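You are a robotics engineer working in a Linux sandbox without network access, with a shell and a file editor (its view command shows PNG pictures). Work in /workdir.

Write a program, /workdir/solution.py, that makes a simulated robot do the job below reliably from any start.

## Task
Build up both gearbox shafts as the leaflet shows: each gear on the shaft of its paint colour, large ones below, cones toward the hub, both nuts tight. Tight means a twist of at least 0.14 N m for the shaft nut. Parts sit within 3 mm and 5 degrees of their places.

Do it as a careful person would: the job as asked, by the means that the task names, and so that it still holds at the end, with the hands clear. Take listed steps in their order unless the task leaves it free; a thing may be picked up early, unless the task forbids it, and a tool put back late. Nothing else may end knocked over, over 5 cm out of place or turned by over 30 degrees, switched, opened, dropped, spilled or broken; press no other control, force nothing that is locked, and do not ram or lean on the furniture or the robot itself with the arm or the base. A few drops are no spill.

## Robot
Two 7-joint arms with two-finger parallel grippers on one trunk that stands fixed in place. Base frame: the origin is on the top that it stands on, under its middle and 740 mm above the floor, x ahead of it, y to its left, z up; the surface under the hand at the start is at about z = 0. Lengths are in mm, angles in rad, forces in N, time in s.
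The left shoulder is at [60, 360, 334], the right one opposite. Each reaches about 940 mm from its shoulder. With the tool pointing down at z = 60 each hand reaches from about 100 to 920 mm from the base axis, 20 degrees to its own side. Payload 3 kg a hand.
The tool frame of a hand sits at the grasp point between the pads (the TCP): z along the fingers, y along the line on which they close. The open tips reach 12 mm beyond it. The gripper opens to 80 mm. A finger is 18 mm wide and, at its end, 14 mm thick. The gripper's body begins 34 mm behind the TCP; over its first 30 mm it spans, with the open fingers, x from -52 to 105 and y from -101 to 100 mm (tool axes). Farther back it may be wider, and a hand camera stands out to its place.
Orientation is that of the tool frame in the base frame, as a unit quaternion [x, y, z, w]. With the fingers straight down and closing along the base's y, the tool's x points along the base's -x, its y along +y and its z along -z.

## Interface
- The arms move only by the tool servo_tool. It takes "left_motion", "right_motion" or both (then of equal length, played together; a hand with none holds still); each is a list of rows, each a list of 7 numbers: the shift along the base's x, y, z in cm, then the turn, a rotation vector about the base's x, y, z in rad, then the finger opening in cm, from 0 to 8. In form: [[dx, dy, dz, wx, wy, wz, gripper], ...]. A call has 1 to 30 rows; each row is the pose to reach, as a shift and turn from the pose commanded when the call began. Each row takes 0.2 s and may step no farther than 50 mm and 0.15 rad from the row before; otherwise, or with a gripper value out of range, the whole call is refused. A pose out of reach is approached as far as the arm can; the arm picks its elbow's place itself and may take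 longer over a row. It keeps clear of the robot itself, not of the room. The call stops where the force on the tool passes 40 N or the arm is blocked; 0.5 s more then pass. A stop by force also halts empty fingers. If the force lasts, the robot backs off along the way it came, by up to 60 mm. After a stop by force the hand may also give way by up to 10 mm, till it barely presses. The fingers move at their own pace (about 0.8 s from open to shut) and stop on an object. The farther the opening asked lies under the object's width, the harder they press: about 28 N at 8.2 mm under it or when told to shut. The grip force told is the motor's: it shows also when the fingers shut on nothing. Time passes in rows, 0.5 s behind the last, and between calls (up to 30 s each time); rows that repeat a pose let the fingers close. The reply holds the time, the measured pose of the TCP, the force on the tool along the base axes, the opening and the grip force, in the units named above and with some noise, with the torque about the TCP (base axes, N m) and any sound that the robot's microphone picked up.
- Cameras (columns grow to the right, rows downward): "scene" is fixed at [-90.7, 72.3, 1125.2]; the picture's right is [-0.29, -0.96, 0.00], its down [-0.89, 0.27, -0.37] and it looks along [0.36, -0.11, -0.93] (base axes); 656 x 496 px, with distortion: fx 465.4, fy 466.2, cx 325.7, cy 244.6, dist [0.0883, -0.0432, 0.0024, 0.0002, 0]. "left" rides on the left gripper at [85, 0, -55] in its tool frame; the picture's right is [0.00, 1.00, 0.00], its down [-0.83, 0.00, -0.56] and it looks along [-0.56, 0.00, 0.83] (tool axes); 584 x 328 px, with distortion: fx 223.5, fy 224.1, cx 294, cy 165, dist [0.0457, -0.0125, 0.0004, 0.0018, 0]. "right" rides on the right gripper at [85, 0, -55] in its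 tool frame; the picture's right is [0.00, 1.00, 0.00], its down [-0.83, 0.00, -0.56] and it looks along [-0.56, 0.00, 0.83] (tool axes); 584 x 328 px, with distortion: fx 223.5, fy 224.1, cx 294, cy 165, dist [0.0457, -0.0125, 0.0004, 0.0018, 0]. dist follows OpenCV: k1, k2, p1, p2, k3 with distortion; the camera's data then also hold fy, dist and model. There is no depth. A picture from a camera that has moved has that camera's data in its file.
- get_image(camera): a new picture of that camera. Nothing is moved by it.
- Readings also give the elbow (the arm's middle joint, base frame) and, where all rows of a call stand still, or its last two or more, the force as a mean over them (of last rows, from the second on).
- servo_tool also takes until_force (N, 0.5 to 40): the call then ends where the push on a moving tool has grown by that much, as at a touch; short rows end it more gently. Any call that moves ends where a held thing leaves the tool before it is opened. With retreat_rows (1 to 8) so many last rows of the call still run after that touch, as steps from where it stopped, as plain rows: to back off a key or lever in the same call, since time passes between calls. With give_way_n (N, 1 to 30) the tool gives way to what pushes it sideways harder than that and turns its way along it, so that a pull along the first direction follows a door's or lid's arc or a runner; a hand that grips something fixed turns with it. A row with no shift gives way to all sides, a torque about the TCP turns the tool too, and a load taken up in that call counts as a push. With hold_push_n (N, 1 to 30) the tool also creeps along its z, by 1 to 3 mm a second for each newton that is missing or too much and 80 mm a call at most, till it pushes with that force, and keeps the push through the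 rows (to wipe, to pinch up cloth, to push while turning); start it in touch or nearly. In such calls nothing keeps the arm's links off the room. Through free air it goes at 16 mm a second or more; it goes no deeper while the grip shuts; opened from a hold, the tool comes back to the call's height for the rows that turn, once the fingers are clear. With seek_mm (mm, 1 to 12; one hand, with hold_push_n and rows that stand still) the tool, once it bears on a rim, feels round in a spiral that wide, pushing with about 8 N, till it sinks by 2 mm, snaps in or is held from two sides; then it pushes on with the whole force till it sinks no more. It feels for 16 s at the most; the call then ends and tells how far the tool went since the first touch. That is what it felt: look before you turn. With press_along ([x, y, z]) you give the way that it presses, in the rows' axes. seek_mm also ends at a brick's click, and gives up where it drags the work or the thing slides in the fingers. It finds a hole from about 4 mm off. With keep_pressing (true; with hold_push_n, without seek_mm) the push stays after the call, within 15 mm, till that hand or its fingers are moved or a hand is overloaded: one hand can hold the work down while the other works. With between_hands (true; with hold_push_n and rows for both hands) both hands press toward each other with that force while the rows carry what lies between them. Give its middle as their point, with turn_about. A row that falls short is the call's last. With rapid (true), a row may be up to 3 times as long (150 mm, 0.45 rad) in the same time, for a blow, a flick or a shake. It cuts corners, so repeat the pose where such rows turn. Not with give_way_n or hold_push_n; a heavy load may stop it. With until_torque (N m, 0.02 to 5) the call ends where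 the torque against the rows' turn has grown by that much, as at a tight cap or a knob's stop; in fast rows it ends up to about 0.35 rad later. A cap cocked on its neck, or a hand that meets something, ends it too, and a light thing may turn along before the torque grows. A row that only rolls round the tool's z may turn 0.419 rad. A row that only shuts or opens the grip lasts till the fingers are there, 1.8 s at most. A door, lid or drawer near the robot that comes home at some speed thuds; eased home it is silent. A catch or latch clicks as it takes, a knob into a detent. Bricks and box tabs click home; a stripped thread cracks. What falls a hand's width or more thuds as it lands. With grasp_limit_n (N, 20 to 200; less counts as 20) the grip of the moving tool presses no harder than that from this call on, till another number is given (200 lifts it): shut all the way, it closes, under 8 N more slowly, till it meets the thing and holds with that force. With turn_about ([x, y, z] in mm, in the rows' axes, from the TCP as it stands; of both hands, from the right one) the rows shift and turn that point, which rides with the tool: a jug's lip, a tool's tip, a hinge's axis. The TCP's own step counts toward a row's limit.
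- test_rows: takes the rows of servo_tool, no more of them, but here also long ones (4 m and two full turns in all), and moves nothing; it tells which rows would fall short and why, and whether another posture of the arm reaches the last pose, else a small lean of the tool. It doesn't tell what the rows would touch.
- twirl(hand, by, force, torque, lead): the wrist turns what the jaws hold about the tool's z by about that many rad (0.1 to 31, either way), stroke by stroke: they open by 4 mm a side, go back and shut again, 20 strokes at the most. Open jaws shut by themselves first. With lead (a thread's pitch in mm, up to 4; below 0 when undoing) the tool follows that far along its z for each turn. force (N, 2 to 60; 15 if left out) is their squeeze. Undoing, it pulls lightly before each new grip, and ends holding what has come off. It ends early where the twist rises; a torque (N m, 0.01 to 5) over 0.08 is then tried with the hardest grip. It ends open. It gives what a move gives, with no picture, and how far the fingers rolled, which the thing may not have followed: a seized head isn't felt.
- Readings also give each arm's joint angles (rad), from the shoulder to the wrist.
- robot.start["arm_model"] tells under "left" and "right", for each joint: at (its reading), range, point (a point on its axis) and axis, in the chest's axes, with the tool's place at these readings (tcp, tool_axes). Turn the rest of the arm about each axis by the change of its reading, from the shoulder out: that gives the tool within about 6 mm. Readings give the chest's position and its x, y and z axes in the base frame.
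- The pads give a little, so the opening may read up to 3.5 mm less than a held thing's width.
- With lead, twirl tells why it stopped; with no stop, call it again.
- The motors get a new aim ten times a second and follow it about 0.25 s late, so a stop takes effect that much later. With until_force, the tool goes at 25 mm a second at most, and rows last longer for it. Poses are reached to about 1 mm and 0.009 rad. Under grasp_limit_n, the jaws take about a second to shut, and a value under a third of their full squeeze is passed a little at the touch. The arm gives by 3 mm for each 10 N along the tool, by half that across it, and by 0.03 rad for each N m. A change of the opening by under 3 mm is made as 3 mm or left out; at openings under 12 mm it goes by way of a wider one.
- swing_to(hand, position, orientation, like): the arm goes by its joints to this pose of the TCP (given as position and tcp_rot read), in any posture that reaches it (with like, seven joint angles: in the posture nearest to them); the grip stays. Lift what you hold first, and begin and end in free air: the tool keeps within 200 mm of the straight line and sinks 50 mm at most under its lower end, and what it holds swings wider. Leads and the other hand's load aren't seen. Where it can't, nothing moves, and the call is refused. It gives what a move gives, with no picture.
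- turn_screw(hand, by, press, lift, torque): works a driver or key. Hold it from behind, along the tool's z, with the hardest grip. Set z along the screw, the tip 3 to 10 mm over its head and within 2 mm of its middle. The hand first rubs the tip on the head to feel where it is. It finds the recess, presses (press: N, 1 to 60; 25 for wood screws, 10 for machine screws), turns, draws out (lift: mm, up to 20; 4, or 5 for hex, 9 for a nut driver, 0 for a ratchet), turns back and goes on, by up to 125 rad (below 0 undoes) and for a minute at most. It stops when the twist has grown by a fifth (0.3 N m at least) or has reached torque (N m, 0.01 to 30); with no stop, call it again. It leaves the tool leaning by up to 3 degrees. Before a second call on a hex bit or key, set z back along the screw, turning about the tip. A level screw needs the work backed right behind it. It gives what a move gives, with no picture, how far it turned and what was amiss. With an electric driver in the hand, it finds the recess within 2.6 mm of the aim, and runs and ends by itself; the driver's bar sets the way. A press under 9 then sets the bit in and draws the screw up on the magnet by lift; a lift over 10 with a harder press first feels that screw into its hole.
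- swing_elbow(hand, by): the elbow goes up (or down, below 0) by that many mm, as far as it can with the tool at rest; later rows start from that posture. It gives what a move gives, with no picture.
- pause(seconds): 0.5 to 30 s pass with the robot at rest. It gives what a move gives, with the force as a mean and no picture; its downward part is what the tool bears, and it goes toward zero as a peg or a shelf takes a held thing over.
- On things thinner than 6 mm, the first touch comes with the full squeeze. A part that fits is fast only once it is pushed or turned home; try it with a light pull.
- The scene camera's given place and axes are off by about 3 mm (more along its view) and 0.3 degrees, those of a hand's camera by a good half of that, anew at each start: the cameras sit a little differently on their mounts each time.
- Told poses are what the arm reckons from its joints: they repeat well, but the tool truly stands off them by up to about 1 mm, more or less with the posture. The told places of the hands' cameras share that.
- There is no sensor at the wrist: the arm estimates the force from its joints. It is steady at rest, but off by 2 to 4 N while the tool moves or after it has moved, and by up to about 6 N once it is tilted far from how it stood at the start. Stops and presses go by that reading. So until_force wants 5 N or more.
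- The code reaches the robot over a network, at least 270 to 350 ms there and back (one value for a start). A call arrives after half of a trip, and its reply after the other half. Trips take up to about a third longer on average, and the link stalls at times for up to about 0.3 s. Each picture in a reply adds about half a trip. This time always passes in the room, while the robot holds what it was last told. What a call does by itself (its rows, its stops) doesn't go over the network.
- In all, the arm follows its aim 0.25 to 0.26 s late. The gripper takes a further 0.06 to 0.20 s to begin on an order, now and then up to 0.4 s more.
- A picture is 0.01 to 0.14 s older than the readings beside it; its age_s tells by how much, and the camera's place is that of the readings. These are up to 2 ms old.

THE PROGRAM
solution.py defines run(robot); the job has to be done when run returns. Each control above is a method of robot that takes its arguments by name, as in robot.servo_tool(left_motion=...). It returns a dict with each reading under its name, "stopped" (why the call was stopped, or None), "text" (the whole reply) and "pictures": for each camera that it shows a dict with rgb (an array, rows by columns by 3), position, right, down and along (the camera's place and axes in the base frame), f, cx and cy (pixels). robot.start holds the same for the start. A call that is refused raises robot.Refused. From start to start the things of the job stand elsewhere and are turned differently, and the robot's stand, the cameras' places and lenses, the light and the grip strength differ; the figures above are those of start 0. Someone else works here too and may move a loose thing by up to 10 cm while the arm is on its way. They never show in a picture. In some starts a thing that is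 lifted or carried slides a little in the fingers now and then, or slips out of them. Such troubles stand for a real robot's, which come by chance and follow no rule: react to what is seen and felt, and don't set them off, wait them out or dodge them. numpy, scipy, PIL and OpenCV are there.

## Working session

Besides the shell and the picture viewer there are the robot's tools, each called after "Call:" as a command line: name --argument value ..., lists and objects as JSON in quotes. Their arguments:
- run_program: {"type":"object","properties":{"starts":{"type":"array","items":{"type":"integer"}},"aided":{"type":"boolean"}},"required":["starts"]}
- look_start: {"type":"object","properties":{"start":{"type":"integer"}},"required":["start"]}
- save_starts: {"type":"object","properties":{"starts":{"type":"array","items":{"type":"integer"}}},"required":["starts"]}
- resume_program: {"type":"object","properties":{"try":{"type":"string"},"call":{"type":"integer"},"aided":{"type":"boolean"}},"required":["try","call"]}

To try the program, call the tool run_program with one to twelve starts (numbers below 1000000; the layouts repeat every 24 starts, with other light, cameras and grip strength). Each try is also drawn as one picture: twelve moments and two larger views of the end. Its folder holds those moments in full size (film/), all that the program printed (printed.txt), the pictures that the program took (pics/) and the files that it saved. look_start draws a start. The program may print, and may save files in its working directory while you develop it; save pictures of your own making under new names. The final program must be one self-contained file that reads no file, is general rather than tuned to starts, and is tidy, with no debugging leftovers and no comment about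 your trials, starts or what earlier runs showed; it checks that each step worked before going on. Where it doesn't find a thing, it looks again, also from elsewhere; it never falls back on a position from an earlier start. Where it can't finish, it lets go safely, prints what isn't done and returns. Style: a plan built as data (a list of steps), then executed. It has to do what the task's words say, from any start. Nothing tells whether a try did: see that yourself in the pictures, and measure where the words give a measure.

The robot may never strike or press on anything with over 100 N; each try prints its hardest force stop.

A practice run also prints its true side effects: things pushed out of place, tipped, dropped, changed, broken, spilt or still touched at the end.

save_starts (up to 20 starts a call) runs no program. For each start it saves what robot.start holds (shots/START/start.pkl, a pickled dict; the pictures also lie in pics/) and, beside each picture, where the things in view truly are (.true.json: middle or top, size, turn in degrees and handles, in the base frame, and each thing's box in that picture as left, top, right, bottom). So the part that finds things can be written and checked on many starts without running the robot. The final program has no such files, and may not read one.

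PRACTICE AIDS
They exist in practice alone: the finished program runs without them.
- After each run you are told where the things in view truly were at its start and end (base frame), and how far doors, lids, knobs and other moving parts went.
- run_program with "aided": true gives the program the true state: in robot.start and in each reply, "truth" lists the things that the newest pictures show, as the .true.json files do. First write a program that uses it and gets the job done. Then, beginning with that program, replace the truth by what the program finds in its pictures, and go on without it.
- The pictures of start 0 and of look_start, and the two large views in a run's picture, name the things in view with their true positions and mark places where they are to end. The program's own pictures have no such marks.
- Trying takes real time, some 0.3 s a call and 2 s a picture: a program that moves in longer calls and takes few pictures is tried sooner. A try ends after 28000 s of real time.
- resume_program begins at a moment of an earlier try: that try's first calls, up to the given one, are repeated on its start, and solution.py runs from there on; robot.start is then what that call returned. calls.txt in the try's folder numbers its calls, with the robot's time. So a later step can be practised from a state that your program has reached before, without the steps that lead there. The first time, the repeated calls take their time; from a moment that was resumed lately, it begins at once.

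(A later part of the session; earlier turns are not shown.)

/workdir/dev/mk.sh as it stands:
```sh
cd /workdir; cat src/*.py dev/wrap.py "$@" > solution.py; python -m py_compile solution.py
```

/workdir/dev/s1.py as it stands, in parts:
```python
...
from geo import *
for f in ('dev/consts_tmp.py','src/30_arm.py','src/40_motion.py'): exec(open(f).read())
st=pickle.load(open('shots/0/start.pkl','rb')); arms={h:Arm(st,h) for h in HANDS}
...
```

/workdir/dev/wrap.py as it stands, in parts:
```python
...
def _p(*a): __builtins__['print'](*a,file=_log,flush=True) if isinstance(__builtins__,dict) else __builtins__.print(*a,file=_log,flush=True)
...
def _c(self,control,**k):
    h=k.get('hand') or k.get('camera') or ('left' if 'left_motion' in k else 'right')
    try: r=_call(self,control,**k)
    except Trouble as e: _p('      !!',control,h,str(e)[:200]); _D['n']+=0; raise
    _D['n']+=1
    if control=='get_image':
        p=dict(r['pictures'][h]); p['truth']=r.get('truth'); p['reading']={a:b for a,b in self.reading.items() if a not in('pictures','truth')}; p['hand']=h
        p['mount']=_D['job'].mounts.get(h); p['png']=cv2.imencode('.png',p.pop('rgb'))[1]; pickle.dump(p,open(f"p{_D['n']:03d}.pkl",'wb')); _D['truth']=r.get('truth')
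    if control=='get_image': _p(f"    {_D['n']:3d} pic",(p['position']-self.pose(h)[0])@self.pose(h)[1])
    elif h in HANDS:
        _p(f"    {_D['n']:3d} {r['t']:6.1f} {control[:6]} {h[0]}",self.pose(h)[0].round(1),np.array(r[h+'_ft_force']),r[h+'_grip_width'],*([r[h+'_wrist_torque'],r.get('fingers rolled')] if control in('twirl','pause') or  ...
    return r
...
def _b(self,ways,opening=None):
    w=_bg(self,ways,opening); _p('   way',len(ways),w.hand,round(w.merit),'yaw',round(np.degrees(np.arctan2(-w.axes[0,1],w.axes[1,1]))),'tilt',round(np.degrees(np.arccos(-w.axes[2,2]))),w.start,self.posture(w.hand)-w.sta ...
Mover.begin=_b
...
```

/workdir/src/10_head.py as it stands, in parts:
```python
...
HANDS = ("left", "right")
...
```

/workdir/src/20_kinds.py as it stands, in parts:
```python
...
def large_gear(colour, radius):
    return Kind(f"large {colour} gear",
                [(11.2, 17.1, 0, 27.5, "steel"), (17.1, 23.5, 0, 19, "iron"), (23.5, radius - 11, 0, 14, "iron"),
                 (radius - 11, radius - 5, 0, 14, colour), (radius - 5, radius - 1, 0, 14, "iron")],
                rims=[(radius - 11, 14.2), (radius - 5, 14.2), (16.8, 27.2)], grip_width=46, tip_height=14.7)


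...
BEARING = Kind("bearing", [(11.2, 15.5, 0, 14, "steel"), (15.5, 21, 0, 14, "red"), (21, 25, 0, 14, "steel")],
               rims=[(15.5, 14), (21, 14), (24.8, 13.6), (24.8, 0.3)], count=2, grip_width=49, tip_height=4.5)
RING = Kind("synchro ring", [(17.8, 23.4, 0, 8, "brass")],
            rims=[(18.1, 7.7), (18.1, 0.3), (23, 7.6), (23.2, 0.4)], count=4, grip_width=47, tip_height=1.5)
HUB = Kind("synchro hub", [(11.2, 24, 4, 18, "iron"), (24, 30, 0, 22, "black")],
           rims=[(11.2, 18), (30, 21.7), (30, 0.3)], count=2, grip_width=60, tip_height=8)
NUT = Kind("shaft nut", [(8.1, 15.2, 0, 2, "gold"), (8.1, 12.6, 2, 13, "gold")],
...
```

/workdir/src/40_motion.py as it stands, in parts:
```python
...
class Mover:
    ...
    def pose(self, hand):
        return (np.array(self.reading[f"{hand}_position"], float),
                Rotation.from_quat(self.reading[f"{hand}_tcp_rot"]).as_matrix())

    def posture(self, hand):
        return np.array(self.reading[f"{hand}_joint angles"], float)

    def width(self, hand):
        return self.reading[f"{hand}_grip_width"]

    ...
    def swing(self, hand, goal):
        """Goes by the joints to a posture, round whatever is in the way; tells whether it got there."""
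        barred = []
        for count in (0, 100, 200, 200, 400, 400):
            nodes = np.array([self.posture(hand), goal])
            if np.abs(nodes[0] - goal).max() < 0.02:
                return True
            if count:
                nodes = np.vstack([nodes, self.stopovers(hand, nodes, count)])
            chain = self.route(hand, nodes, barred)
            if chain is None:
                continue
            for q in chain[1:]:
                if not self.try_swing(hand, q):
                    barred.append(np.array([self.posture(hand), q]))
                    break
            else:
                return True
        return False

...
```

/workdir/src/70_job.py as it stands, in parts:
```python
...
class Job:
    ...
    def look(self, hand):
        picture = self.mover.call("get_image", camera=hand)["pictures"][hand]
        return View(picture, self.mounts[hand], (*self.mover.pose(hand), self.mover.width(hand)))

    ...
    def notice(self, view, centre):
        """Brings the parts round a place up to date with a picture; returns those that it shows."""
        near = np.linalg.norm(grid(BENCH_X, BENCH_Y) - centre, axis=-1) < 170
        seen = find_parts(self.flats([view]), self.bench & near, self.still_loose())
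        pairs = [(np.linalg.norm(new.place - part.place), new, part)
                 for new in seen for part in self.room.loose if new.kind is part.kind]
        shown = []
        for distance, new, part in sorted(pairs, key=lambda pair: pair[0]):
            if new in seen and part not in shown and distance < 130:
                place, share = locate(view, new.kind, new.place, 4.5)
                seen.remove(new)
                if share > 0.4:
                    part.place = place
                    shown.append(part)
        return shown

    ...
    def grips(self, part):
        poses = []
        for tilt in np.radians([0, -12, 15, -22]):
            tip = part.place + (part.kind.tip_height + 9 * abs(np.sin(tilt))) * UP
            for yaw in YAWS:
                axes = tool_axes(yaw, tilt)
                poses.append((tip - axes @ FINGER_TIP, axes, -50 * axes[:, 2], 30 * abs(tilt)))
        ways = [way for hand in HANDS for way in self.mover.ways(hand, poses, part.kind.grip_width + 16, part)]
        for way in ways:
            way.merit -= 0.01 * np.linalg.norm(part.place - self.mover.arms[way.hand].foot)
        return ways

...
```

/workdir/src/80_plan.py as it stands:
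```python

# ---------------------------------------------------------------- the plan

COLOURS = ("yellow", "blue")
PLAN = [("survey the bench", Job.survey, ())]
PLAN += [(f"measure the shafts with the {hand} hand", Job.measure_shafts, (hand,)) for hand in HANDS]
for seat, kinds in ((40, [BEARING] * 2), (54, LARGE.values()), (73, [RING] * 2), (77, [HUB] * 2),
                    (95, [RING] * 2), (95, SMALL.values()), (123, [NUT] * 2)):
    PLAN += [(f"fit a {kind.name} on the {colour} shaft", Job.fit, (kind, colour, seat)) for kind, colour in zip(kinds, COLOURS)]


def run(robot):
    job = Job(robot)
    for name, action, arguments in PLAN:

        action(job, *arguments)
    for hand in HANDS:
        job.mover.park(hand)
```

```bash
cd /workdir; ls runs | tail -8; cat dev/g3.py; cut -c1-200 runs/027_start73/log.txt | sed -n 1,140p
```

```text
025_start64
025_start67
025_start68
025_start69
025_start70
026_start0
026_start73
027_start73
from L import *
import dataclasses
def collect(runs,kinds):
    S=[]
    for run in runs:
        for n in pics(run):
            v=PV(run,n)
            if v.picture['mount'] is None or not v.picture['truth']: continue
            p,R,w=v.tool; t=held(v)
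            if t and v.picture['reading'][v.hand+'_finger_force']>10:
                k=TN[t['name']]; foot=p+R@FINGER_TIP-(k.tip_height+9*np.hypot(*R[:2,2]))*UP
                if k in kinds and np.linalg.norm(foot+k.height/2*UP-t['centre'])<1.3 and t['tilt']<1: S.append((v,k,foot,'held'))
            elif p[2]<90:
                for t in v.picture['truth']:
                    k=TN.get(t['name'])
                    if k in kinds and np.linalg.norm(p[:2]-t['centre'][:2])<35 and t['tilt']<1: S.append((v,k,np.array([*t['centre'][:2],0.]),'hover'))
    return S
def fitgeo(S,rims_of,x0):
    x=np.array(x0,float); n=len(x); X=np.hstack([x,np.zeros(3*len(S))]); X0=X.copy(); sp=np.hstack([[0.7]*n,[0.5,0.5,0.3]*len(S)])
    for search in (2.5,2,1.5,1.5):
        E=[]
        for i,(v,k,f,_) in enumerate(S):
            for j,rim in enumerate(rims_of(k,X[:n])):
                kk=dataclasses.replace(k,rims=[rim]); s=Sighting(v,kk,f+X[n+3*i:n+3*i+3])
                if len(s.outline()[0]): E.append((i,j,s.edges(search)))
        def miss(X,i,j,e):
            v,k,f,_=S[i]; r,z=rims_of(k,X[:n])[j]; p=e.points.copy(); p[:,:2]=unit(p[:,:2])*r; p[:,2]=z
            return ((v.project(p+f+X[n+3*i:n+3*i+3])-e.pixels)*e.normals).sum(1)
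        def res(X): return np.hstack([e.weights*np.sign(m)*np.sqrt(np.log1p((3*m/search)**2)) for i,j,e in E for m in [miss(X,i,j,e)]]+[(X-X0)/sp])
        X=least_squares(res,X,x_scale=sp,max_nfev=8).x
    print(S[0][1].name,len(S),[s[3] for s in S].count('held'),X[:n].reshape(-1,2).round(2).tolist(),'shift sd',X[n:].reshape(-1,3).std(0))
    for jj in range(len(rims_of(S[0][1],X[:n]))):
        for mode in('held','hover'):
            m=[(miss(X,i,j,e),e.weights) for i,j,e in E if j==jj and S[i][3]==mode]
            if m: a,w=np.hstack([a for a,_ in m]),np.hstack([w for _,w in m]); print(f'      {jj} {mode} n{len(a)} good {((abs(a)<0.6)&(w>0)).mean():.2f} w {w.mean():.2f}',end=';')
        print()
if __name__=='__main__':
    runs=sorted(glob.glob(sys.argv[1])); P=lambda k,x:x.reshape(-1,2)
    A=collect(runs,KINDS); sel=lambda ks:[s for s in A if s[1] in ks][:14]
    G=lambda k,x:x.reshape(-1,2)+np.array([[k.radius+1,0]]*2+[[0,0]]*(len(x)//2-2))
    for ks,f,x in (([BEARING],P,[15.5,14,21,14,24.8,13.6,24.8,0.3,11.5,0.3]),([RING],P,[18.1,7.7,18.1,.3,22.6,7.6,22.8,.4]),([HUB],P,[11.2,18,30,21.7,30,.3,26,22]),([NUT],P,[8.2,13,15.2,.4]),
        (list(LARGE.values()),G,[-11,14.2,-5,14.2,16,27.2,12,26.8]),(list(SMALL.values()),G,[-11,27.5,-5,27.5,12,26.8])):
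        if sel(ks): fitgeo(sel(ks),f,x)
## survey the bench call 0 0
      1    2.2 swing_ l [292.9 593.7 349.8] [ 1.6 -4.8 -1. ] 80.0  
      2 pic [ 85.79  -0.37 -54.01]
      3    5.4 swing_ r [ 292.5 -593.9  350.1] [0.8 0.3 0.2] 80.0  
      4 pic [ 84.92   1.17 -55.52]
      5    8.0 swing_ l [545.2 427.9 350.1] [-1.1 -2.3 -0.8] 80.0  
      6 pic [ 85.87  -0.08 -53.32]
      7   10.2 swing_ l [358.  333.4 350.3] [-0.5 -2.7 -0.5] 80.0  
      8 pic [ 85.52   0.13 -53.88]
      9   13.1 swing_ l [484.8 116.1 349.9] [-1.  -1.1 -0.2] 80.0  
     10 pic [ 86.03   0.09 -53.49]
     11   16.1 swing_ l [225.6  73.6 350.2] [-3.4  0.2  1. ] 80.0  
     12 pic [ 85.89   0.11 -53.39]
     13   19.3 swing_ l [461.5 326.6 410.6] [-1.  -1.5 -1.3] 80.0  
     14   22.3 swing_ l [237.2 816.5 368.4] [-0.7 -2.   0.7] 80.0  
     15   25.1 swing_ r [ 543.5 -429.4  349.9] [-0.2  0.7  0.2] 80.0  
     16 pic [ 85.05   0.67 -55.44]
     17   27.2 swing_ r [ 357.8 -335.1  350.4] [1.5 0.3 1.7] 80.0  
     18 pic [ 85.42   0.72 -55.08]
     19   29.4 swing_ r [ 483.9 -114.6  350. ] [-0.7 -1.1  1.8] 80.0  
     20 pic [ 86.14  -0.13 -55.04]
     21   32.4 swing_ r [225.4 -74.2 349.6] [ 0.1 -1.3  0.5] 80.0  
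     22 pic [ 85.35   0.78 -55.48]
     23   35.8 swing_ r [ 507.3 -394.1  512.5] [ 0.5  0.1 -0.1] 80.0  
     24   38.5 swing_ r [ 237.2 -817.1  368.3] [ 2.4 -1.1  2.2] 80.0  
   found 14 [('chro ring', 548, -416, 0.9), ('chro ring', 492, 280, 0.89), ('chro ring', 586, 218, 0.88), ('shaft nut', 100, 196, 0.88), ('chro ring', 440, -300, 0.88), ('llow gear', 316, -474, 0.87),
## measure the shafts with the left hand call 24 18
     25   58.2 swing_ l [586.7 488.7 400.1] [-0.7  0.8  0.5] 80.0  
     26   61.1 swing_ l [358.6 -20.8 164.5] [-0.5  0.4  0. ] 80.0  
     27 pic [ 85.66   0.35 -53.88]
     28   65.2 swing_ l [358.2 -20.1 165. ] [-1.1 -0.2  0.6] 80.0  
     29 pic [ 86.14   0.36 -53.85]
     30   68.4 swing_ l [358.1 -20.1 164.5] [-0.6 -1.   0.1] 80.0  
     31 pic [ 85.86  -0.39 -53.74]
     32   71.7 swing_ l [357.9 -20.3 165.2] [ 0.5 -1.2 -0.7] 80.0  
     33 pic [ 85.87  -0.19 -53.67]
     34   76.9 swing_ l [357.9 -19.9 229.9] [-0.8 -0.4 -0.2] 80.0  
     35 pic [ 85.73   0.05 -53.65]
     36   80.2 swing_ l [ 356.1 -160.1  164.5] [ 0.2  0.  -0.2] 80.0  
     37 pic [ 85.72   0.22 -53.62]
     38   83.5 swing_ l [ 356.2 -159.9  164.8] [-0.6 -0.7  0. ] 80.0  
     39 pic [ 85.9   -0.09 -53.55]
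     40   86.8 swing_ l [ 356.2 -159.6  165. ] [ 0.1 -0.9  0.8] 80.0  
     41 pic [ 85.47   0.2  -53.74]
     42   90.1 swing_ l [ 356.1 -159.4  165.1] [ 0.  -0.5  0.2] 80.0  
     43 pic [ 85.66   0.13 -53.44]
     44   95.3 swing_ l [ 355.8 -159.9  230.5] [-1.  -0.4  0.5] 80.0  
     45 pic [ 86.05   0.04 -53.46]
   cal 10 [ 0.12  0.78 -1.07] [-3.42  0.77  0.12] [360.17 -19.66  -0.09] [ 360.3  -159.84   -0.09] 0.86
## measure the shafts with the right hand call 45 19
     46  100.0 swing_ l [564.1 357.4 383.9] [-0.4 -0.5 -0.5] 80.0  
     47  102.9 swing_ l [237.1 815.7 368.6] [-0.6 -1.2 -0.7] 80.0  
     48  106.0 swing_ r [ 514.3 -329.3  247. ] [-0.3 -0.5  1.5] 80.0  
     49  107.9 swing_ r [ 360.6 -159.1  165.1] [ 0.3  0.5 -0.1] 80.0  
     50 pic [ 84.92   0.85 -55.69]
     51  111.2 swing_ r [ 360.6 -159.3  164.9] [-0.3  0.8  2.1] 80.0  
     52 pic [ 85.31   0.67 -55.31]
     53  114.5 swing_ r [ 360.8 -159.3  164.6] [-1.1  1.6  0.8] 80.0  
     54 pic [ 85.41   0.92 -55.19]
     55  117.7 swing_ r [ 361.1 -159.2  165.2] [0.5 0.3 2.4] 80.0  
     56 pic [ 85.32   0.71 -55.26]
     57  122.9 swing_ r [ 361.1 -159.5  230.4] [ 0.4 -0.4  0.6] 80.0  
     58 pic [ 85.48   0.59 -55.31]
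     59  126.2 swing_ r [360.4 -19.3 164.6] [-0.4  0.   1.3] 80.0  
     60 pic [ 85.54   1.83 -55.48]
     61  129.5 swing_ r [360.5 -19.2 164.4] [0.8 0.5 1.7] 80.0  
     62 pic [ 85.21   0.88 -55.66]
     63  132.8 swing_ r [361.3 -19.4 165. ] [0.  1.8 1.9] 80.0  
     64 pic [ 85.21   0.75 -55.22]
     65  136.1 swing_ r [360.8 -20.  164.6] [0.8 1.2 1.4] 80.0  
     66 pic [ 85.17   0.85 -55.44]
     67  141.3 swing_ r [360.9 -19.6 229.9] [ 0.8 -0.1 -0.1] 80.0  
     68 pic [ 85.26   0.66 -55.39]
   cal 10 [ 0.69 -0.15  1.34] [0.84 2.93 1.85] [360.15 -20.07   0.1 ] [ 360.17 -160.22    0.1 ] 0.82
## fit a bearing on the yellow shaft call 68 20
     69  143.8 servo_ r [360.8 -19.5 229.9] [0.8 0.  0.1] 65.0  
     70  146.4 swing_ r [473.7 -75.8  66.5] [ 0.8 -0.8  2.2] 65.0  
   way 42 right 27 yaw 15 tilt 15 [0.56 0.44 0.02 2.2  0.11 0.74 0.23] 
     71 pic [ 85.13   0.78 -55.74]
   found 1 [('bearing', 460, -80, 0.69)]
   loc bearing 0.84 [459.45 -79.66   0.  ] [('l bearing', [460.0, -79.0, 7.0], 0, [0.0, 14.0])]
     72  149.9 servo_ r [461.9 -78.8  18.7] [-0.5  0.5  3.8] 65.0  
     73  151.8 servo_ r [461.9 -78.9  18.7] [-0.5  0.5  3.7] 49.2  
     74  152.9 servo_ r [472.8 -75.7  66.7] [ 0.7  0.8 -1.3] 49.2  
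     75  154.4 swing_ r [472.5 -75.5 167.2] [-0.4  2.4  1. ] 49.2  
     76  155.9 swing_ r [361.7 -17.5 177.6] [0.7 0.3 0.6] 49.2  
   way 13 right 41 yaw 49 tilt 15 [ 0.85  0.1   0.    2.34 -0.    0.97 -0.  ] 
     77 pic [ 85.81   1.   -54.04]
   fit bearing [-0.88  0.21 -1.43  0.   -0.02] 0.7 [359.31 -19.79 157.49] [('l bearing', [359.0, -20.0, 165.0], 0, [158.0, 172.0])]
     78  157.4 servo_ r [362.1 -17.6 163.2] [-0.8 -0.8  1.9] 49.2  
     79  159.0 servo_ r [362.3 -17.9 141.9] [-0.3  0.3  1.5] 49.2  
     80  160.2 servo_ r [362.4 -17.9 142.1] [-0.5  0.3  2.9] 65.2  
     81  161.3 servo_ r [362.3 -18.1 167.9] [0.4 0.8 0. ] 65.2  
     82  162.8 servo_ r [362.5 -18.1 168. ] [0.7 1.  0.1] 30.2  
     83  165.1 swing_ r [363.9 -15.9 176.9] [-1.1 -1.   1.3] 30.2  
   way 70 right 38 yaw 45 tilt 60 [0.83 0.61 0.   1.67 0.04 1.9  0.03] 
     84  166.0 servo_ r [364. -16. 177.] [-0.9 -1.1  1.7] 30.2  
     85  171.0 servo_ r [365.2 -14.5  76.5] [ 0.4  0.2 12.9] 30.2  
     86  173.0 servo_ r [364.7 -15.5  68.8] [ 0.  -2.2 14.8] 30.2  
     87  174.6 servo_ r [364.6 -14.8  67.5] [-0.5 -2.1 18.7] 30.2  
     88  175.9 servo_ r [366.  -14.2  67.7] [-0.1 -1.  25.3] 30.2  
     89  177.3 servo_ r [366.1 -13.6  67.6] [-0.6 -1.8 30.7] 30.2  
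     90  179.2 servo_ r [363.7 -16.2 177.5] [ 1.1 -1.4  1.1] 30.2  
     91 pic [ 85.13   0.97 -55.3 ]
   fit bearing [-0.58 -0.46 41.19 -0.   -0.01] 0.78 [359.57 -20.53  41.29] [('l bearing', [360.0, -20.0, 47.0], 0, [40.0, 54.0])]
## fit a bearing on the blue shaft call 91 21
     92  182.8 swing_ r [ 596.6 -321.   485.3] [ 0.9 -0.6  0.9] 30.2  
     93  185.4 swing_ r [ 236.2 -816.7  368.8] [0.8 1.5 2.5] 30.2  
     94  186.6 servo_ l [237.4 815.8 368.4] [-1.  -0.4 -0.8] 65.0  
     95  191.0 swing_ l [462.9 626.2 179. ] [-2.3  3.4  1.5] 65.0  
     96  193.1 swing_ l [255.3 352.   66.8] [ 0.6 -0.4 -0.3] 65.0  
   way 109 left 23 yaw 165 tilt 0 [-0.21  0.11 -0.06  2.88 -2.59 -0.14 -1.07] 
     97 pic [ 86.25   0.06 -53.63]
   found 2 [('bearing', 260, 352, 0.82), ('nchro hub', 302, 270, 0.71)]
   loc bearing 0.89 [259.06 351.84   0.  ] [('l bearing', [258.0, 352.0, 7.0], 0, [0.0, 14.0])]
   loc synchro hub 0.62 [301.03 270.71   0.  ] [('nchro hub', [300.0, 271.0, 11.0], 0, [0.0, 22.0])]
     98  197.3 servo_ l [258.4 351.8  16.1] [-0.5 -0.9  0.3] 65.0  
     99  199.0 servo_ l [258.3 351.8  16.2] [-0.3 -1.1  1.3] 49.4  
    100  200.5 servo_ l [255.8 352.1  66.9] [-0.2  0.1 -2.1] 49.4  
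    101  201.5 swing_ r [ 236.6 -816.6  368.8] [-0.1  1.2  2.5] 30.2  
    102  205.3 swing_ l [542.1 -55.5 204.5] [ 1.3  0.2 -1. ] 49.4  
    103  208.7 swing_ l [ 360.6 -160.7  174.1] [ 0.3 -0.2 -2. ] 49.4  
   way 13 left 41 yaw -60 tilt 0 [ 1.05  0.36 -0.    2.02 -0.    0.76  0.  ] 
    104 pic [ 86.02   0.35 -53.63]
   fit bearing [ 0.  0.  0. -0.  0.] 0.76 [ 360.28 -160.1   157.9 ] [('l bearing', [360.0, -161.0, 165.0], 0, [158.0, 172.0])]
    105  210.2 servo_ l [ 360.6 -160.   159.5] [ 0.1 -0.3 -1.5] 49.4  
    106  211.8 servo_ l [ 360.5 -160.1  137.8] [ 0.  -0.9 -0.9] 49.4  
    107  213.1 servo_ l [ 360.4 -160.1  138. ] [ 0.  -0.7  0.1] 65.4  
    108  214.3 servo_ l [ 360.7 -159.5  167.9] [-0.5 -0.3 -1.1] 65.4  
    109  215.4 swing_ r [ 236.8 -817.   369.2] [ 1.  -0.6  2.1] 30.2  
    110  216.6 servo_ l [ 360.6 -159.7  167.7] [-0.5 -0.5 -0.8] 30.4  
    111  217.7 swing_ l [ 359.7 -159.5  207.6] [-0.5 -0.8 -0.9] 30.4  
    112  220.7 swing_ l [ 354.4 -160.2  176.6] [0.9 1.  2.1] 30.4  
   way 39 left 33 yaw 180 tilt 60 [ 1.34  0.37 -0.08  2.15 -1.49  0.96 -0.7 ] 
    113  221.8 servo_ l [ 354.2 -160.1  176.6] [0.7 1.9 1.6] 30.4  
    114  226.8 servo_ l [ 355.6 -161.9   78.1] [ 2.1  0.8 14.2] 30.4  
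    115  228.7 servo_ l [ 355.4 -161.6   70.4] [ 1.3  1.2 13.1] 30.4  
    116  230.3 servo_ l [ 354.5 -161.4   67.7] [ 1.   1.3 16. ] 30.4  
    117  231.7 servo_ l [ 354.9 -161.8   67.7] [ 0.4  1.5 21. ] 30.4  
    118  233.1 servo_ l [ 354.9 -162.6   67.7] [ 0.2  2.1 25.6] 30.4  
```

```bash
cd /workdir; cat dev/cam.py; cat dev/h1.py; python -c "
import json
L=json.load(open('dev/layouts.json'))
print(type(L), list(L)[:3] if isinstance(L,dict) else L[0])
"
```

```text
import pickle,numpy as np,cv2,glob
def proj(p,P):
    d=np.asarray(P,float)-p['position']; z=d@p['along']; x=d@p['right']/z; y=d@p['down']/z
    k1,k2,p1,p2,k3=p['dist']; r2=x*x+y*y; g=1+k1*r2+k2*r2*r2
    return np.stack([(x*g+2*p1*x*y+p2*(r2+2*x*x))*p['f']+p['cx'],(y*g+p1*(r2+2*y*y)+2*p2*x*y)*p['fy']+p['cy']],-1)
def crop(p,P,half,size=480,flip=True):
    u=proj(p,P); d=np.linalg.norm(np.array(P)-p['position']); h=half/d*p['f']*1.1
    s=size/2/h*(-1 if flip else 1)
    M=np.array([[s,0,size/2-s*u[0]],[0,s,size/2-s*u[1]]])
    return cv2.warpAffine(p['rgb'][:,:,::-1],M,(size,size),flags=cv2.INTER_CUBIC)
def mont(ims,cols):
    ims=list(ims)
    while len(ims)%cols: ims.append(np.zeros_like(ims[0]))
    return np.vstack([np.hstack(ims[i:i+cols]) for i in range(0,len(ims),cols)])
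def gam(im,g=0.6): return (255*(im/255.)**g).astype(np.uint8)
def ray(p,uv):
    K=np.array([[p['f'],0,p['cx']],[0,p['fy'],p['cy']],[0,0,1]])
    x,y=cv2.undistortPoints(np.array([[uv]],float),K,np.array(p['dist']))[0,0]
    d=p['along']+x*p['right']+y*p['down']; return d/np.linalg.norm(d)
def tri(obs):
    A=np.zeros((3,3));b=np.zeros(3)
    for p,uv in obs:
        d=ray(p,uv); M=np.eye(3)-np.outer(d,d); A+=M;b+=M@p['position']
    X=np.linalg.solve(A,b); return X.round(1),[round(float(np.linalg.norm(proj(p,X)-uv)),1) for p,uv in obs]
def S(s,c='scene'): return pickle.load(open(f'shots/{s}/start.pkl','rb'))['pictures'][c]
from L import *
run=sys.argv[1]; ims=[]
for h in HANDS:
    A=[]
    for n in pics(run):
        v=PV(run,n)
        if v.hand==h: p,R,w=v.tool; A.append(np.hstack([(v.picture['position']-p)@R,(Rotation.from_matrix(R.T@v.told)*Rotation.from_matrix(np.array([[0,1,0],[-.83,0,-.56],[-.56,0,.83]]).T).inv()).as_rotvec()*1000]))
    print(h,np.mean(A,0),np.std(A,0))
print(v.picture['reading'][v.hand+'_tcp_rot'],v.picture['position'],v.picture['right'])
for n in pics(run):
    v=PV(run,n); t=held(v)
    if t:
        k=TN[t['name']]; p,R,w=v.tool; foot=p+R@FINGER_TIP-(k.tip_height+9*np.hypot(*R[:2,2]))*UP
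        ims.append(draw(Sighting(v,k,foot),k.radius+6,450,text=f'{n} {foot.round(1)} {t["centre"]}'))
cv2.imwrite('dev/a.png',mont(ims,4))
<class 'dict'> ['0', '1', '2']
```

```bash
cd /workdir; python - <<'E'
import re
def sub(f,a,b,n=1):
    s=open(f).read(); assert a in s,(f,a); open(f,'w').write(s.replace(a,b) if n==0 else s.replace(a,b,n))
sub('src/20_kinds.py','rims=[(radius - 11, 14.2), (radius - 5, 14.2), (16.8, 27.2)], grip_width=46','rims=[(radius - 10.8, 14), (radius - 4.9, 14), (15.4, 27.5), (11.2, 26.5)],\n                grip_width=46')
sub('src/20_kinds.py','rims=[(15.5, 14), (21, 14), (24.8, 13.6), (24.8, 0.3)], count=2','rims=[(15.7, 13.4), (20.9, 13.4), (25.1, 13.4), (25, 0), (11.4, 0.6)],\n               count=2')
sub('src/20_kinds.py','rims=[(18.1, 7.7), (18.1, 0.3), (23, 7.6), (23.2, 0.4)]','rims=[(17.5, 6.7), (17.7, 0.6), (23, 7), (23.2, 0.9)]')
sub('src/20_kinds.py','rims=[(11.2, 18), (30, 21.7), (30, 0.3)]','rims=[(11.2, 17.3), (29.9, 22), (29.9, 0.4), (25.8, 22)]')
sub('dev/wrap.py','np.arccos(-w.axes[2,2])','np.arccos(min(1,-w.axes[2,2]))')
sub('src/70_job.py','(*self.mover.pose(hand), self.mover.width(hand)))','\n                    (*self.mover.pose(hand), self.mover.width(hand), self.mover.load[hand] is not None))')
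sub('src/40_motion.py','''            if chain is None:
                continue
''','''            if chain is None:
                continue
''')
sub('src/40_motion.py','''            else:
                return True
        return False

    def try_swing''','''            else:
                return True
            if sum(np.array_equal(end, goal) for _, end in barred) > 1:
                break
        return False

    def try_swing''')
sub('dev/wrap.py',"_p('      !!',control,h,str(e)[:200]); _D['n']+=0","_p('      !!',control,h,str(e)[:200],self.posture(h),np.array(k.get('like',[]))); _D['n']+=1")
E
grep -n '!!' runs/027_start73/log.txt | head -40 | cut -c1-220; sed -n '141,420p' runs/027_start73/log.txt | grep -v 'pic \[\|swing_\|!!' | cut -c1-170 | head -150
```

```text
265:      !! swing_to left swing_to was refused: it found no way there; nothing moved
267:      !! swing_to left swing_to was refused: it found no way there; nothing moved
270:      !! swing_to left swing_to was refused: it found no way there; nothing moved
272:      !! swing_to left swing_to was refused: it found no way there; nothing moved
275:      !! swing_to left swing_to was refused: it found no way there; nothing moved
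277:      !! swing_to left swing_to was refused: it found no way there; nothing moved
279:      !! swing_to left swing_to was refused: it found no way there; nothing moved
281:      !! swing_to left swing_to was refused: it found no way there; nothing moved
283:      !! swing_to left swing_to was refused: it found no way there; nothing moved
286:      !! swing_to left swing_to was refused: it found no way there; nothing moved
288:      !! swing_to left swing_to was refused: it found no way there; nothing moved
290:      !! swing_to left swing_to was refused: it found no way there; nothing moved
292:      !! swing_to left swing_to was refused: it found no way there; nothing moved
295:      !! swing_to left swing_to was refused: it found no way there; nothing moved
297:      !! swing_to left swing_to was refused: it found no way there; nothing moved
300:      !! swing_to left swing_to was refused: it found no way there; nothing moved
302:      !! swing_to left swing_to was refused: it found no way there; nothing moved
304:      !! swing_to left swing_to was refused: it found no way there; nothing moved
306:      !! swing_to left swing_to was refused: it found no way there; nothing moved
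309:      !! swing_to left swing_to was refused: it found no way there; nothing moved
311:      !! swing_to left swing_to was refused: it found no way there; nothing moved
314:      !! swing_to left swing_to was refused: it found no way there; nothing moved
316:      !! swing_to left swing_to was refused: it found no way there; nothing moved
331:      !! swing_to right swing_to was refused: it found no way there; nothing moved
333:      !! swing_to right swing_to was refused: it found no way there; nothing moved
335:      !! swing_to right swing_to was refused: it found no way there; nothing moved
    119  234.8 servo_ l [ 354.  -158.9  177. ] [1.  1.8 1.3] 30.4  
   fit bearing [-0.26  0.16 43.54  0.   -0.01] 0.76 [ 360.03 -159.68   43.45] [('l bearing', [360.0, -160.0, 47.0], 0, [40.0, 54.0])]
## fit a large yellow gear on the yellow shaft call 120 23
    123  243.0 servo_ r [ 236.8 -817.   369.2] [ 1.  -0.3  2. ] 62.2  
   way 177 right 36 yaw 135 tilt 0 [ 1.04  0.46  0.    2.18 -0.    0.49 -1.31] 
   found 1 [('llow gear', 344, 126, 0.84)]
   loc large yellow gear 0.77 [343.88 126.97   0.  ] [('rked gear', [343.0, 127.0, 14.0], 0, [0.0, 27.0])]
    127  253.4 servo_ r [343.6 127.   27. ] [-1.4  1.2  1.6] 62.2  
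    128  255.3 servo_ r [343.5 126.6  26.6] [-1.6 -0.3 -0.5] 44.8  
    129  256.6 servo_ r [341.3 125.5  77.3] [ 1.3  0.5 -5.5] 44.8  
   way 13 right 41 yaw 49 tilt 0 [ 0.85 -0.03 -0.    2.54 -0.    0.64  0.  ] 
   fit large yellow gear [ 2.03  0.07 -2.3   0.   -0.06] 0.53 [362.07 -17.58 155.84] [('rked gear', [360.0, -20.0, 172.0], 0, [158.0, 186.0]), ('l bearing', [360.0, -20.0
    133  262.4 servo_ r [359.  -21.8 172. ] [ 0.  -0.8 -4.4] 44.8  
    134  265.7 servo_ r [359.1 -20.7 107.6] [ 2.   4.1 -2.9] 44.2  
    135  266.9 servo_ r [359.  -21.8 107.8] [0.1 1.  1.1] 62.2  
    136  268.3 servo_ r [358.6 -21.8 168.8] [ 0.7 -0.4  0.5] 62.2  
   fit large yellow gear [-0.31 -0.33 53.63  0.02 -0.02] 0.97 [359.85 -20.4   53.72] [('rked gear', [360.0, -20.0, 68.0], 0, [54.0, 81.0]), ('l bearing', [360.0, -20.0, 4
## fit a large blue gear on the blue shaft call 137 25
    140  276.9 servo_ l [237.2 816.8 368.5] [ 0.  -1.2 -0.4] 62.4  
   way 274 left 36 yaw -120 tilt 0 [ 1.3   0.5  -0.    2.11  0.    0.52 -0.79] 
   found 1 [('blue gear', 214, -196, 0.79)]
   loc large blue gear 0.61 [ 214.18 -195.26    0.  ] [('rked gear', [213.0, -197.0, 14.0], 0, [0.0, 27.0])]
    144  287.1 servo_ l [ 214.6 -195.2   26.6] [ 1.5 -0.1  0.9] 62.4  
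    145  289.0 servo_ l [ 213.8 -194.7   26.7] [ 0.4 -0.1  0. ] 45.6  
    146  290.3 servo_ l [ 214.1 -198.1   77. ] [-0.4 -0.5 -3.7] 45.6  
   way 13 left 41 yaw -60 tilt 0 [ 1.05  0.34  0.    2.02  0.    0.79 -0.  ] 
   fit large blue gear [ 1.75  0.16 -2.08  0.   -0.05] 0.58 [ 361.97 -162.03  156.15] [('rked gear', [361.0, -161.0, 171.0], 0, [158.0, 185.0]), ('l bearing', [360.0, -16
    150  295.3 servo_ l [ 358.7 -157.8  171.1] [-0.1 -0.9 -4.2] 45.6  
    151  298.7 servo_ l [ 359.6 -158.2  106.9] [ 0.3 -0.1 -4.6] 45.6  
    152  299.9 servo_ l [ 359.6 -158.4  107.1] [-1.   0.7 -0.3] 61.6  
    153  301.3 servo_ l [ 359.4 -157.8  167.6] [ 1.  -1.4 -0.2] 61.6  
   fit large blue gear [-0.23  0.07 54.32 -0.04 -0.03] 0.85 [ 360.07 -159.77   54.23] [('rked gear', [360.0, -160.0, 68.0], 0, [54.0, 82.0]), ('l bearing', [360.0, -160.0
## fit a synchro ring on the yellow shaft call 154 27
   way 146 right 37 yaw 60 tilt 0 [ 0.16  0.18 -0.    2.77 -0.    0.18 -0.89] 
   found 2 [('chro ring', 438, -300, 0.88), ('shaft nut', 540, -402, 0.63)]
   loc synchro ring 0.59 [ 437.4 -300.7    0. ] [('chro ring', [437.0, -300.0, 4.0], 0, [0.0, 8.0])]
    159  315.3 servo_ r [ 438.  -300.7   13. ] [-0.4  0.7  0.3] 62.2  
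    160  317.2 servo_ r [ 437.9 -300.7   13.3] [0.2 1.2 0. ] 46.4  
    161  318.6 servo_ r [ 440.1 -300.    63.8] [ 0.3  2.1 -0.4] 46.4  
   way 13 right 41 yaw 49 tilt 0 [ 0.85 -0.    0.    2.55 -0.    0.59  0.  ] [-0.12 -0.    0.12  0.    0.   -0.    0.  ]
   fit synchro ring [ 2.27 -0.77 -1.74 -0.   -0.02] 0.71 [361.82 -18.51 156.07] [('chro ring', [360.0, -20.0, 162.0], 0, [158.0, 166.0]), ('rked gear', [360.0, -20.0, 68.
    165  324.6 servo_ r [358.3 -21.7 157.9] [1.4 0.2 0.8] 46.4  
    166  327.4 servo_ r [358.6 -21.2 107.6] [ 0.3 -0.7  0.4] 46.4  
    167  328.6 servo_ r [358.7 -21.4 106.6] [0.5 0.2 2. ] 63.4  
    168  330.2 servo_ r [357.8 -21.3 167.7] [2.4 1.7 0.7] 63.4  
   fit synchro ring [-0.5  -0.27 73.55  0.03  0.01] 0.75 [359.66 -20.34  73.65] [('chro ring', [360.0, -20.0, 77.0], 0, [73.0, 81.0]), ('rked gear', [360.0, -20.0, 68.0],
## fit a synchro ring on the blue shaft call 169 28
   way 82 right 37 yaw 45 tilt 0 [-0.11  0.36  0.    2.42 -0.    0.35 -0.9 ] 
   found 1 [('chro ring', 546, -416, 0.89)]
   loc synchro ring 0.68 [ 546.56 -416.01    0.  ] [('chro ring', [546.0, -415.0, 4.0], 0, [0.0, 8.0])]
    173  338.7 servo_ r [ 546.8 -415.4   14.2] [0.6 1.4 2.8] 63.4  
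    174  340.6 servo_ r [ 546.7 -415.3   14.1] [0.5 1.2 3. ] 46.8  
    175  341.9 servo_ r [ 547.6 -415.9   64.1] [ 1.9 -0.3  0.8] 46.8  
   way 13 right 37 yaw 34 tilt 0 [ 0.59 -0.26 -0.    2.84 -0.    0.56  0.  ] 
   fit synchro ring [ 2.41  0.04 -1.1   0.   -0.03] 0.69 [ 362.49 -159.18  156.49] [('chro ring', [361.0, -160.0, 162.0], 0, [158.0, 166.0]), ('rked gear', [360.0, -160.0
    179  347.5 servo_ r [ 358.8 -161.7  158.1] [0.5 0.8 1.7] 46.8  
    180  350.3 servo_ r [ 358.7 -161.5  106.8] [-1.1  1.1 -0.7] 46.8  
    181  351.4 servo_ r [ 358.7 -161.6  106.7] [-0.6  1.8  0.5] 62.8  
    182  352.8 servo_ r [ 358.6 -161.6  168.1] [0.7 0.8 0.3] 62.8  
   fit synchro ring [-0.94 -0.16 74.03  0.01 -0.  ] 0.75 [ 359.23 -160.37   74.13] [('chro ring', [360.0, -160.0, 77.0], 0, [73.0, 81.0]), ('rked gear', [360.0, -160.0, 6
## fit a synchro hub on the yellow shaft call 183 29
    185  355.9 servo_ r [ 358.8 -161.4  168. ] [-0.3  1.5  0.1] 75.6  
   way 362 right 30 yaw -90 tilt 0 [ 0.95  0.76  0.29  1.69 -0.3   0.73 -3.33] 
   found 1 [('nchro hub', 300, 272, 0.83)]
   loc synchro hub 0.77 [300.51 271.45   0.  ] [('nchro hub', [300.0, 271.0, 11.0], 0, [0.0, 22.0])]
    189  366.3 servo_ r [300.6 271.3  19.7] [0.6 1.4 2.8] 75.6  
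    190  368.4 servo_ r [300.9 271.   19.6] [0.6 2.1 2.7] 59.2  
    191  369.7 servo_ r [301.7 270.   70. ] [-0.3  1.  -1.5] 59.2  
   way 13 right 41 yaw 49 tilt 0 [ 0.85 -0.02  0.    2.54  0.    0.61 -0.  ] 
   fit synchro hub [ 0.73  0.17 -1.   -0.   -0.04] 0.55 [361.28 -19.39 156.91] [('nchro hub', [361.0, -20.0, 169.0], 0, [158.0, 180.0]), ('chro ring', [360.0, -20.0, 77.0
    195  377.7 servo_ r [360.4 -20.3 163.7] [-0.1  0.6 -1.9] 59.2  
    196  380.8 servo_ r [360.5 -20.2 107.2] [ 0.5  0.7 -0.5] 59.2  
    197  381.9 servo_ r [360.5 -20.2 107.3] [-0.4 -1.8  0.5] 76.2  
    198  383.3 servo_ r [359.8 -20.4 167.4] [ 1.1 -0.2  0.1] 76.2  
   fit synchro hub [-0.28 -0.57 77.   -0.01  0.01] 0.91 [359.88 -20.65  77.1 ] [('nchro hub', [360.0, -20.0, 88.0], 0, [77.0, 99.0]), ('chro ring', [360.0, -20.0, 77.0], 
## fit a synchro hub on the blue shaft call 199 31
    202  392.3 servo_ l [237.  815.9 368.6] [-0.2 -0.2  0.8] 75.6  
   way 87 right 18 yaw -150 tilt 12 [ 0.06  0.27  0.41  2.73  2.65 -0.4   0.43] 
   found 2 [('nchro hub', 236, -328, 0.82), ('shaft nut', 334, -368, 0.74)]
   loc synchro hub 0.81 [ 235.27 -328.37    0.  ] [('nchro hub', [235.0, -328.0, 11.0], 0, [0.0, 22.0])]
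   loc shaft nut 0.65 [ 333.25 -368.56    0.  ] [('shaft nut', [333.0, -369.0, 7.0], 0, [0.0, 13.0])]
    217  434.6 servo_ r [ 237.8 -326.6   21.7] [-0.2  0.3  2. ] 76.2  
    218  436.4 servo_ r [ 237.8 -326.4   21.5] [ 0.1 -0.3  1.7] 59.6  
    219  437.6 servo_ r [ 244.8 -321.2   71. ] [-2.3  0.4 -1.9] 59.6  
   way 13 right 26 yaw 91 tilt 12 [ 0.53 -0.32  0.03  2.9   0.42  0.48 -1.39] 
   fit synchro hub [ 0.56 -0.19 -0.7  -0.   -0.02] 0.56 [ 360.04 -159.86  157.12] [('nchro hub', [360.0, -160.0, 168.0], 0, [157.0, 180.0]), ('chro ring', [360.0, -160.0,
    224  448.1 servo_ r [ 360.6 -164.2  164.6] [-1.5  1.5 -2. ] 59.6  
    225  451.2 servo_ r [ 360.2 -163.6  106.4] [-0.5  0.  -0.1] 59.6  
    226  452.8 servo_ r [ 360.1 -163.8  106.5] [0.7 0.  3. ] 75.6  
    227  454.9 servo_ r [ 360.  -163.4  168.5] [-1.4  0.3  0.7] 75.6  
   fit synchro hub [-0.2  -0.98 76.98 -0.02 -0.  ] 0.89 [ 359.97 -161.19   77.08] [('nchro hub', [360.0, -160.0, 88.0], 0, [77.0, 100.0]), ('chro ring', [360.0, -160.0, 7
## fit a synchro ring on the yellow shaft call 228 36
    231  461.9 servo_ l [238.  815.9 368. ] [-0.2 -1.1 -0.3] 62.6  
   way 163 left 38 yaw -60 tilt 0 [ 0.18  0.27  0.    2.59  0.    0.26 -0.86] 
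   found 2 [('chro ring', 492, 282, 0.86), ('shaft nut', 568, 218, 0.65)]
   loc synchro ring 0.77 [492.94 280.66   0.  ] [('chro ring', [493.0, 280.0, 4.0], 0, [0.0, 8.0])]
    234  469.5 servo_ l [492.3 281.   13.2] [-1.1  0.2  0.7] 62.6  
    235  471.3 servo_ l [492.4 281.   13.4] [-1.   0.1  1. ] 46.8  
    236  472.7 servo_ l [491.8 280.   63.4] [-0.5 -0.1 -1.2] 46.8  
Traceback (most recent call last):
  File "solution.py", line 1269, in run
    try: _run(robot)
         ~~~~^^^^^^^
  File "solution.py", line 1213, in run
    action(job, *arguments)
    ~~~~~~^^^^^^^^^^^^^^^^^
  File "solution.py", line 1264, in f
    return action(job,*a)
  File "solution.py", line 1184, in fit
    hold = self.thread(self.pick(kind, shaft), shaft, seat)
  File "solution.py", line 1122, in thread
    way = mover.begin(mover.ways(hand, poses, None, shaft))
  File "solution.py", line 1253, in _b
    w=_bg(self,ways,opening); _p('   way',len(ways),w.hand,round(w.merit),'yaw',round(np.degrees(np.arctan2(-w.axes[0,1],w.axes[1,1]))),'tilt',round(np.degrees(np.arccos(
                                                                                                                                               ~~~~~^^^^^^^^^^^^^^^^^^^^^^
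ValueError: cannot convert float NaN to integer
```

```bash
cd /workdir; python - <<'E'
def sub(f,a,b,n=1):
    s=open(f).read(); assert a in s,(f,a); open(f,'w').write(s.replace(a,b,n))
sub('src/70_job.py','way.merit -= 0.01 * np.linalg.norm','way.merit -= 0.03 * np.linalg.norm')
sub('src/70_job.py','''            if new in seen and part not in shown and distance < 130:''','''            taken = any(np.linalg.norm(new.place - known.place) < known.kind.radius + 12
                        for known in self.room.loose if known.kind is not new.kind)
            if new in seen and part not in shown and (distance < 12 or distance < 130 and not taken):''')
sub('src/80_plan.py','''
        action(job, *arguments)
''','''        try:
            action(job, *arguments)
        except Trouble as trouble:
            print(name, trouble)
            for hand in HANDS:
                job.look(hand)
            return
''')
E
sh dev/mk.sh
```

```text
(no output)
```

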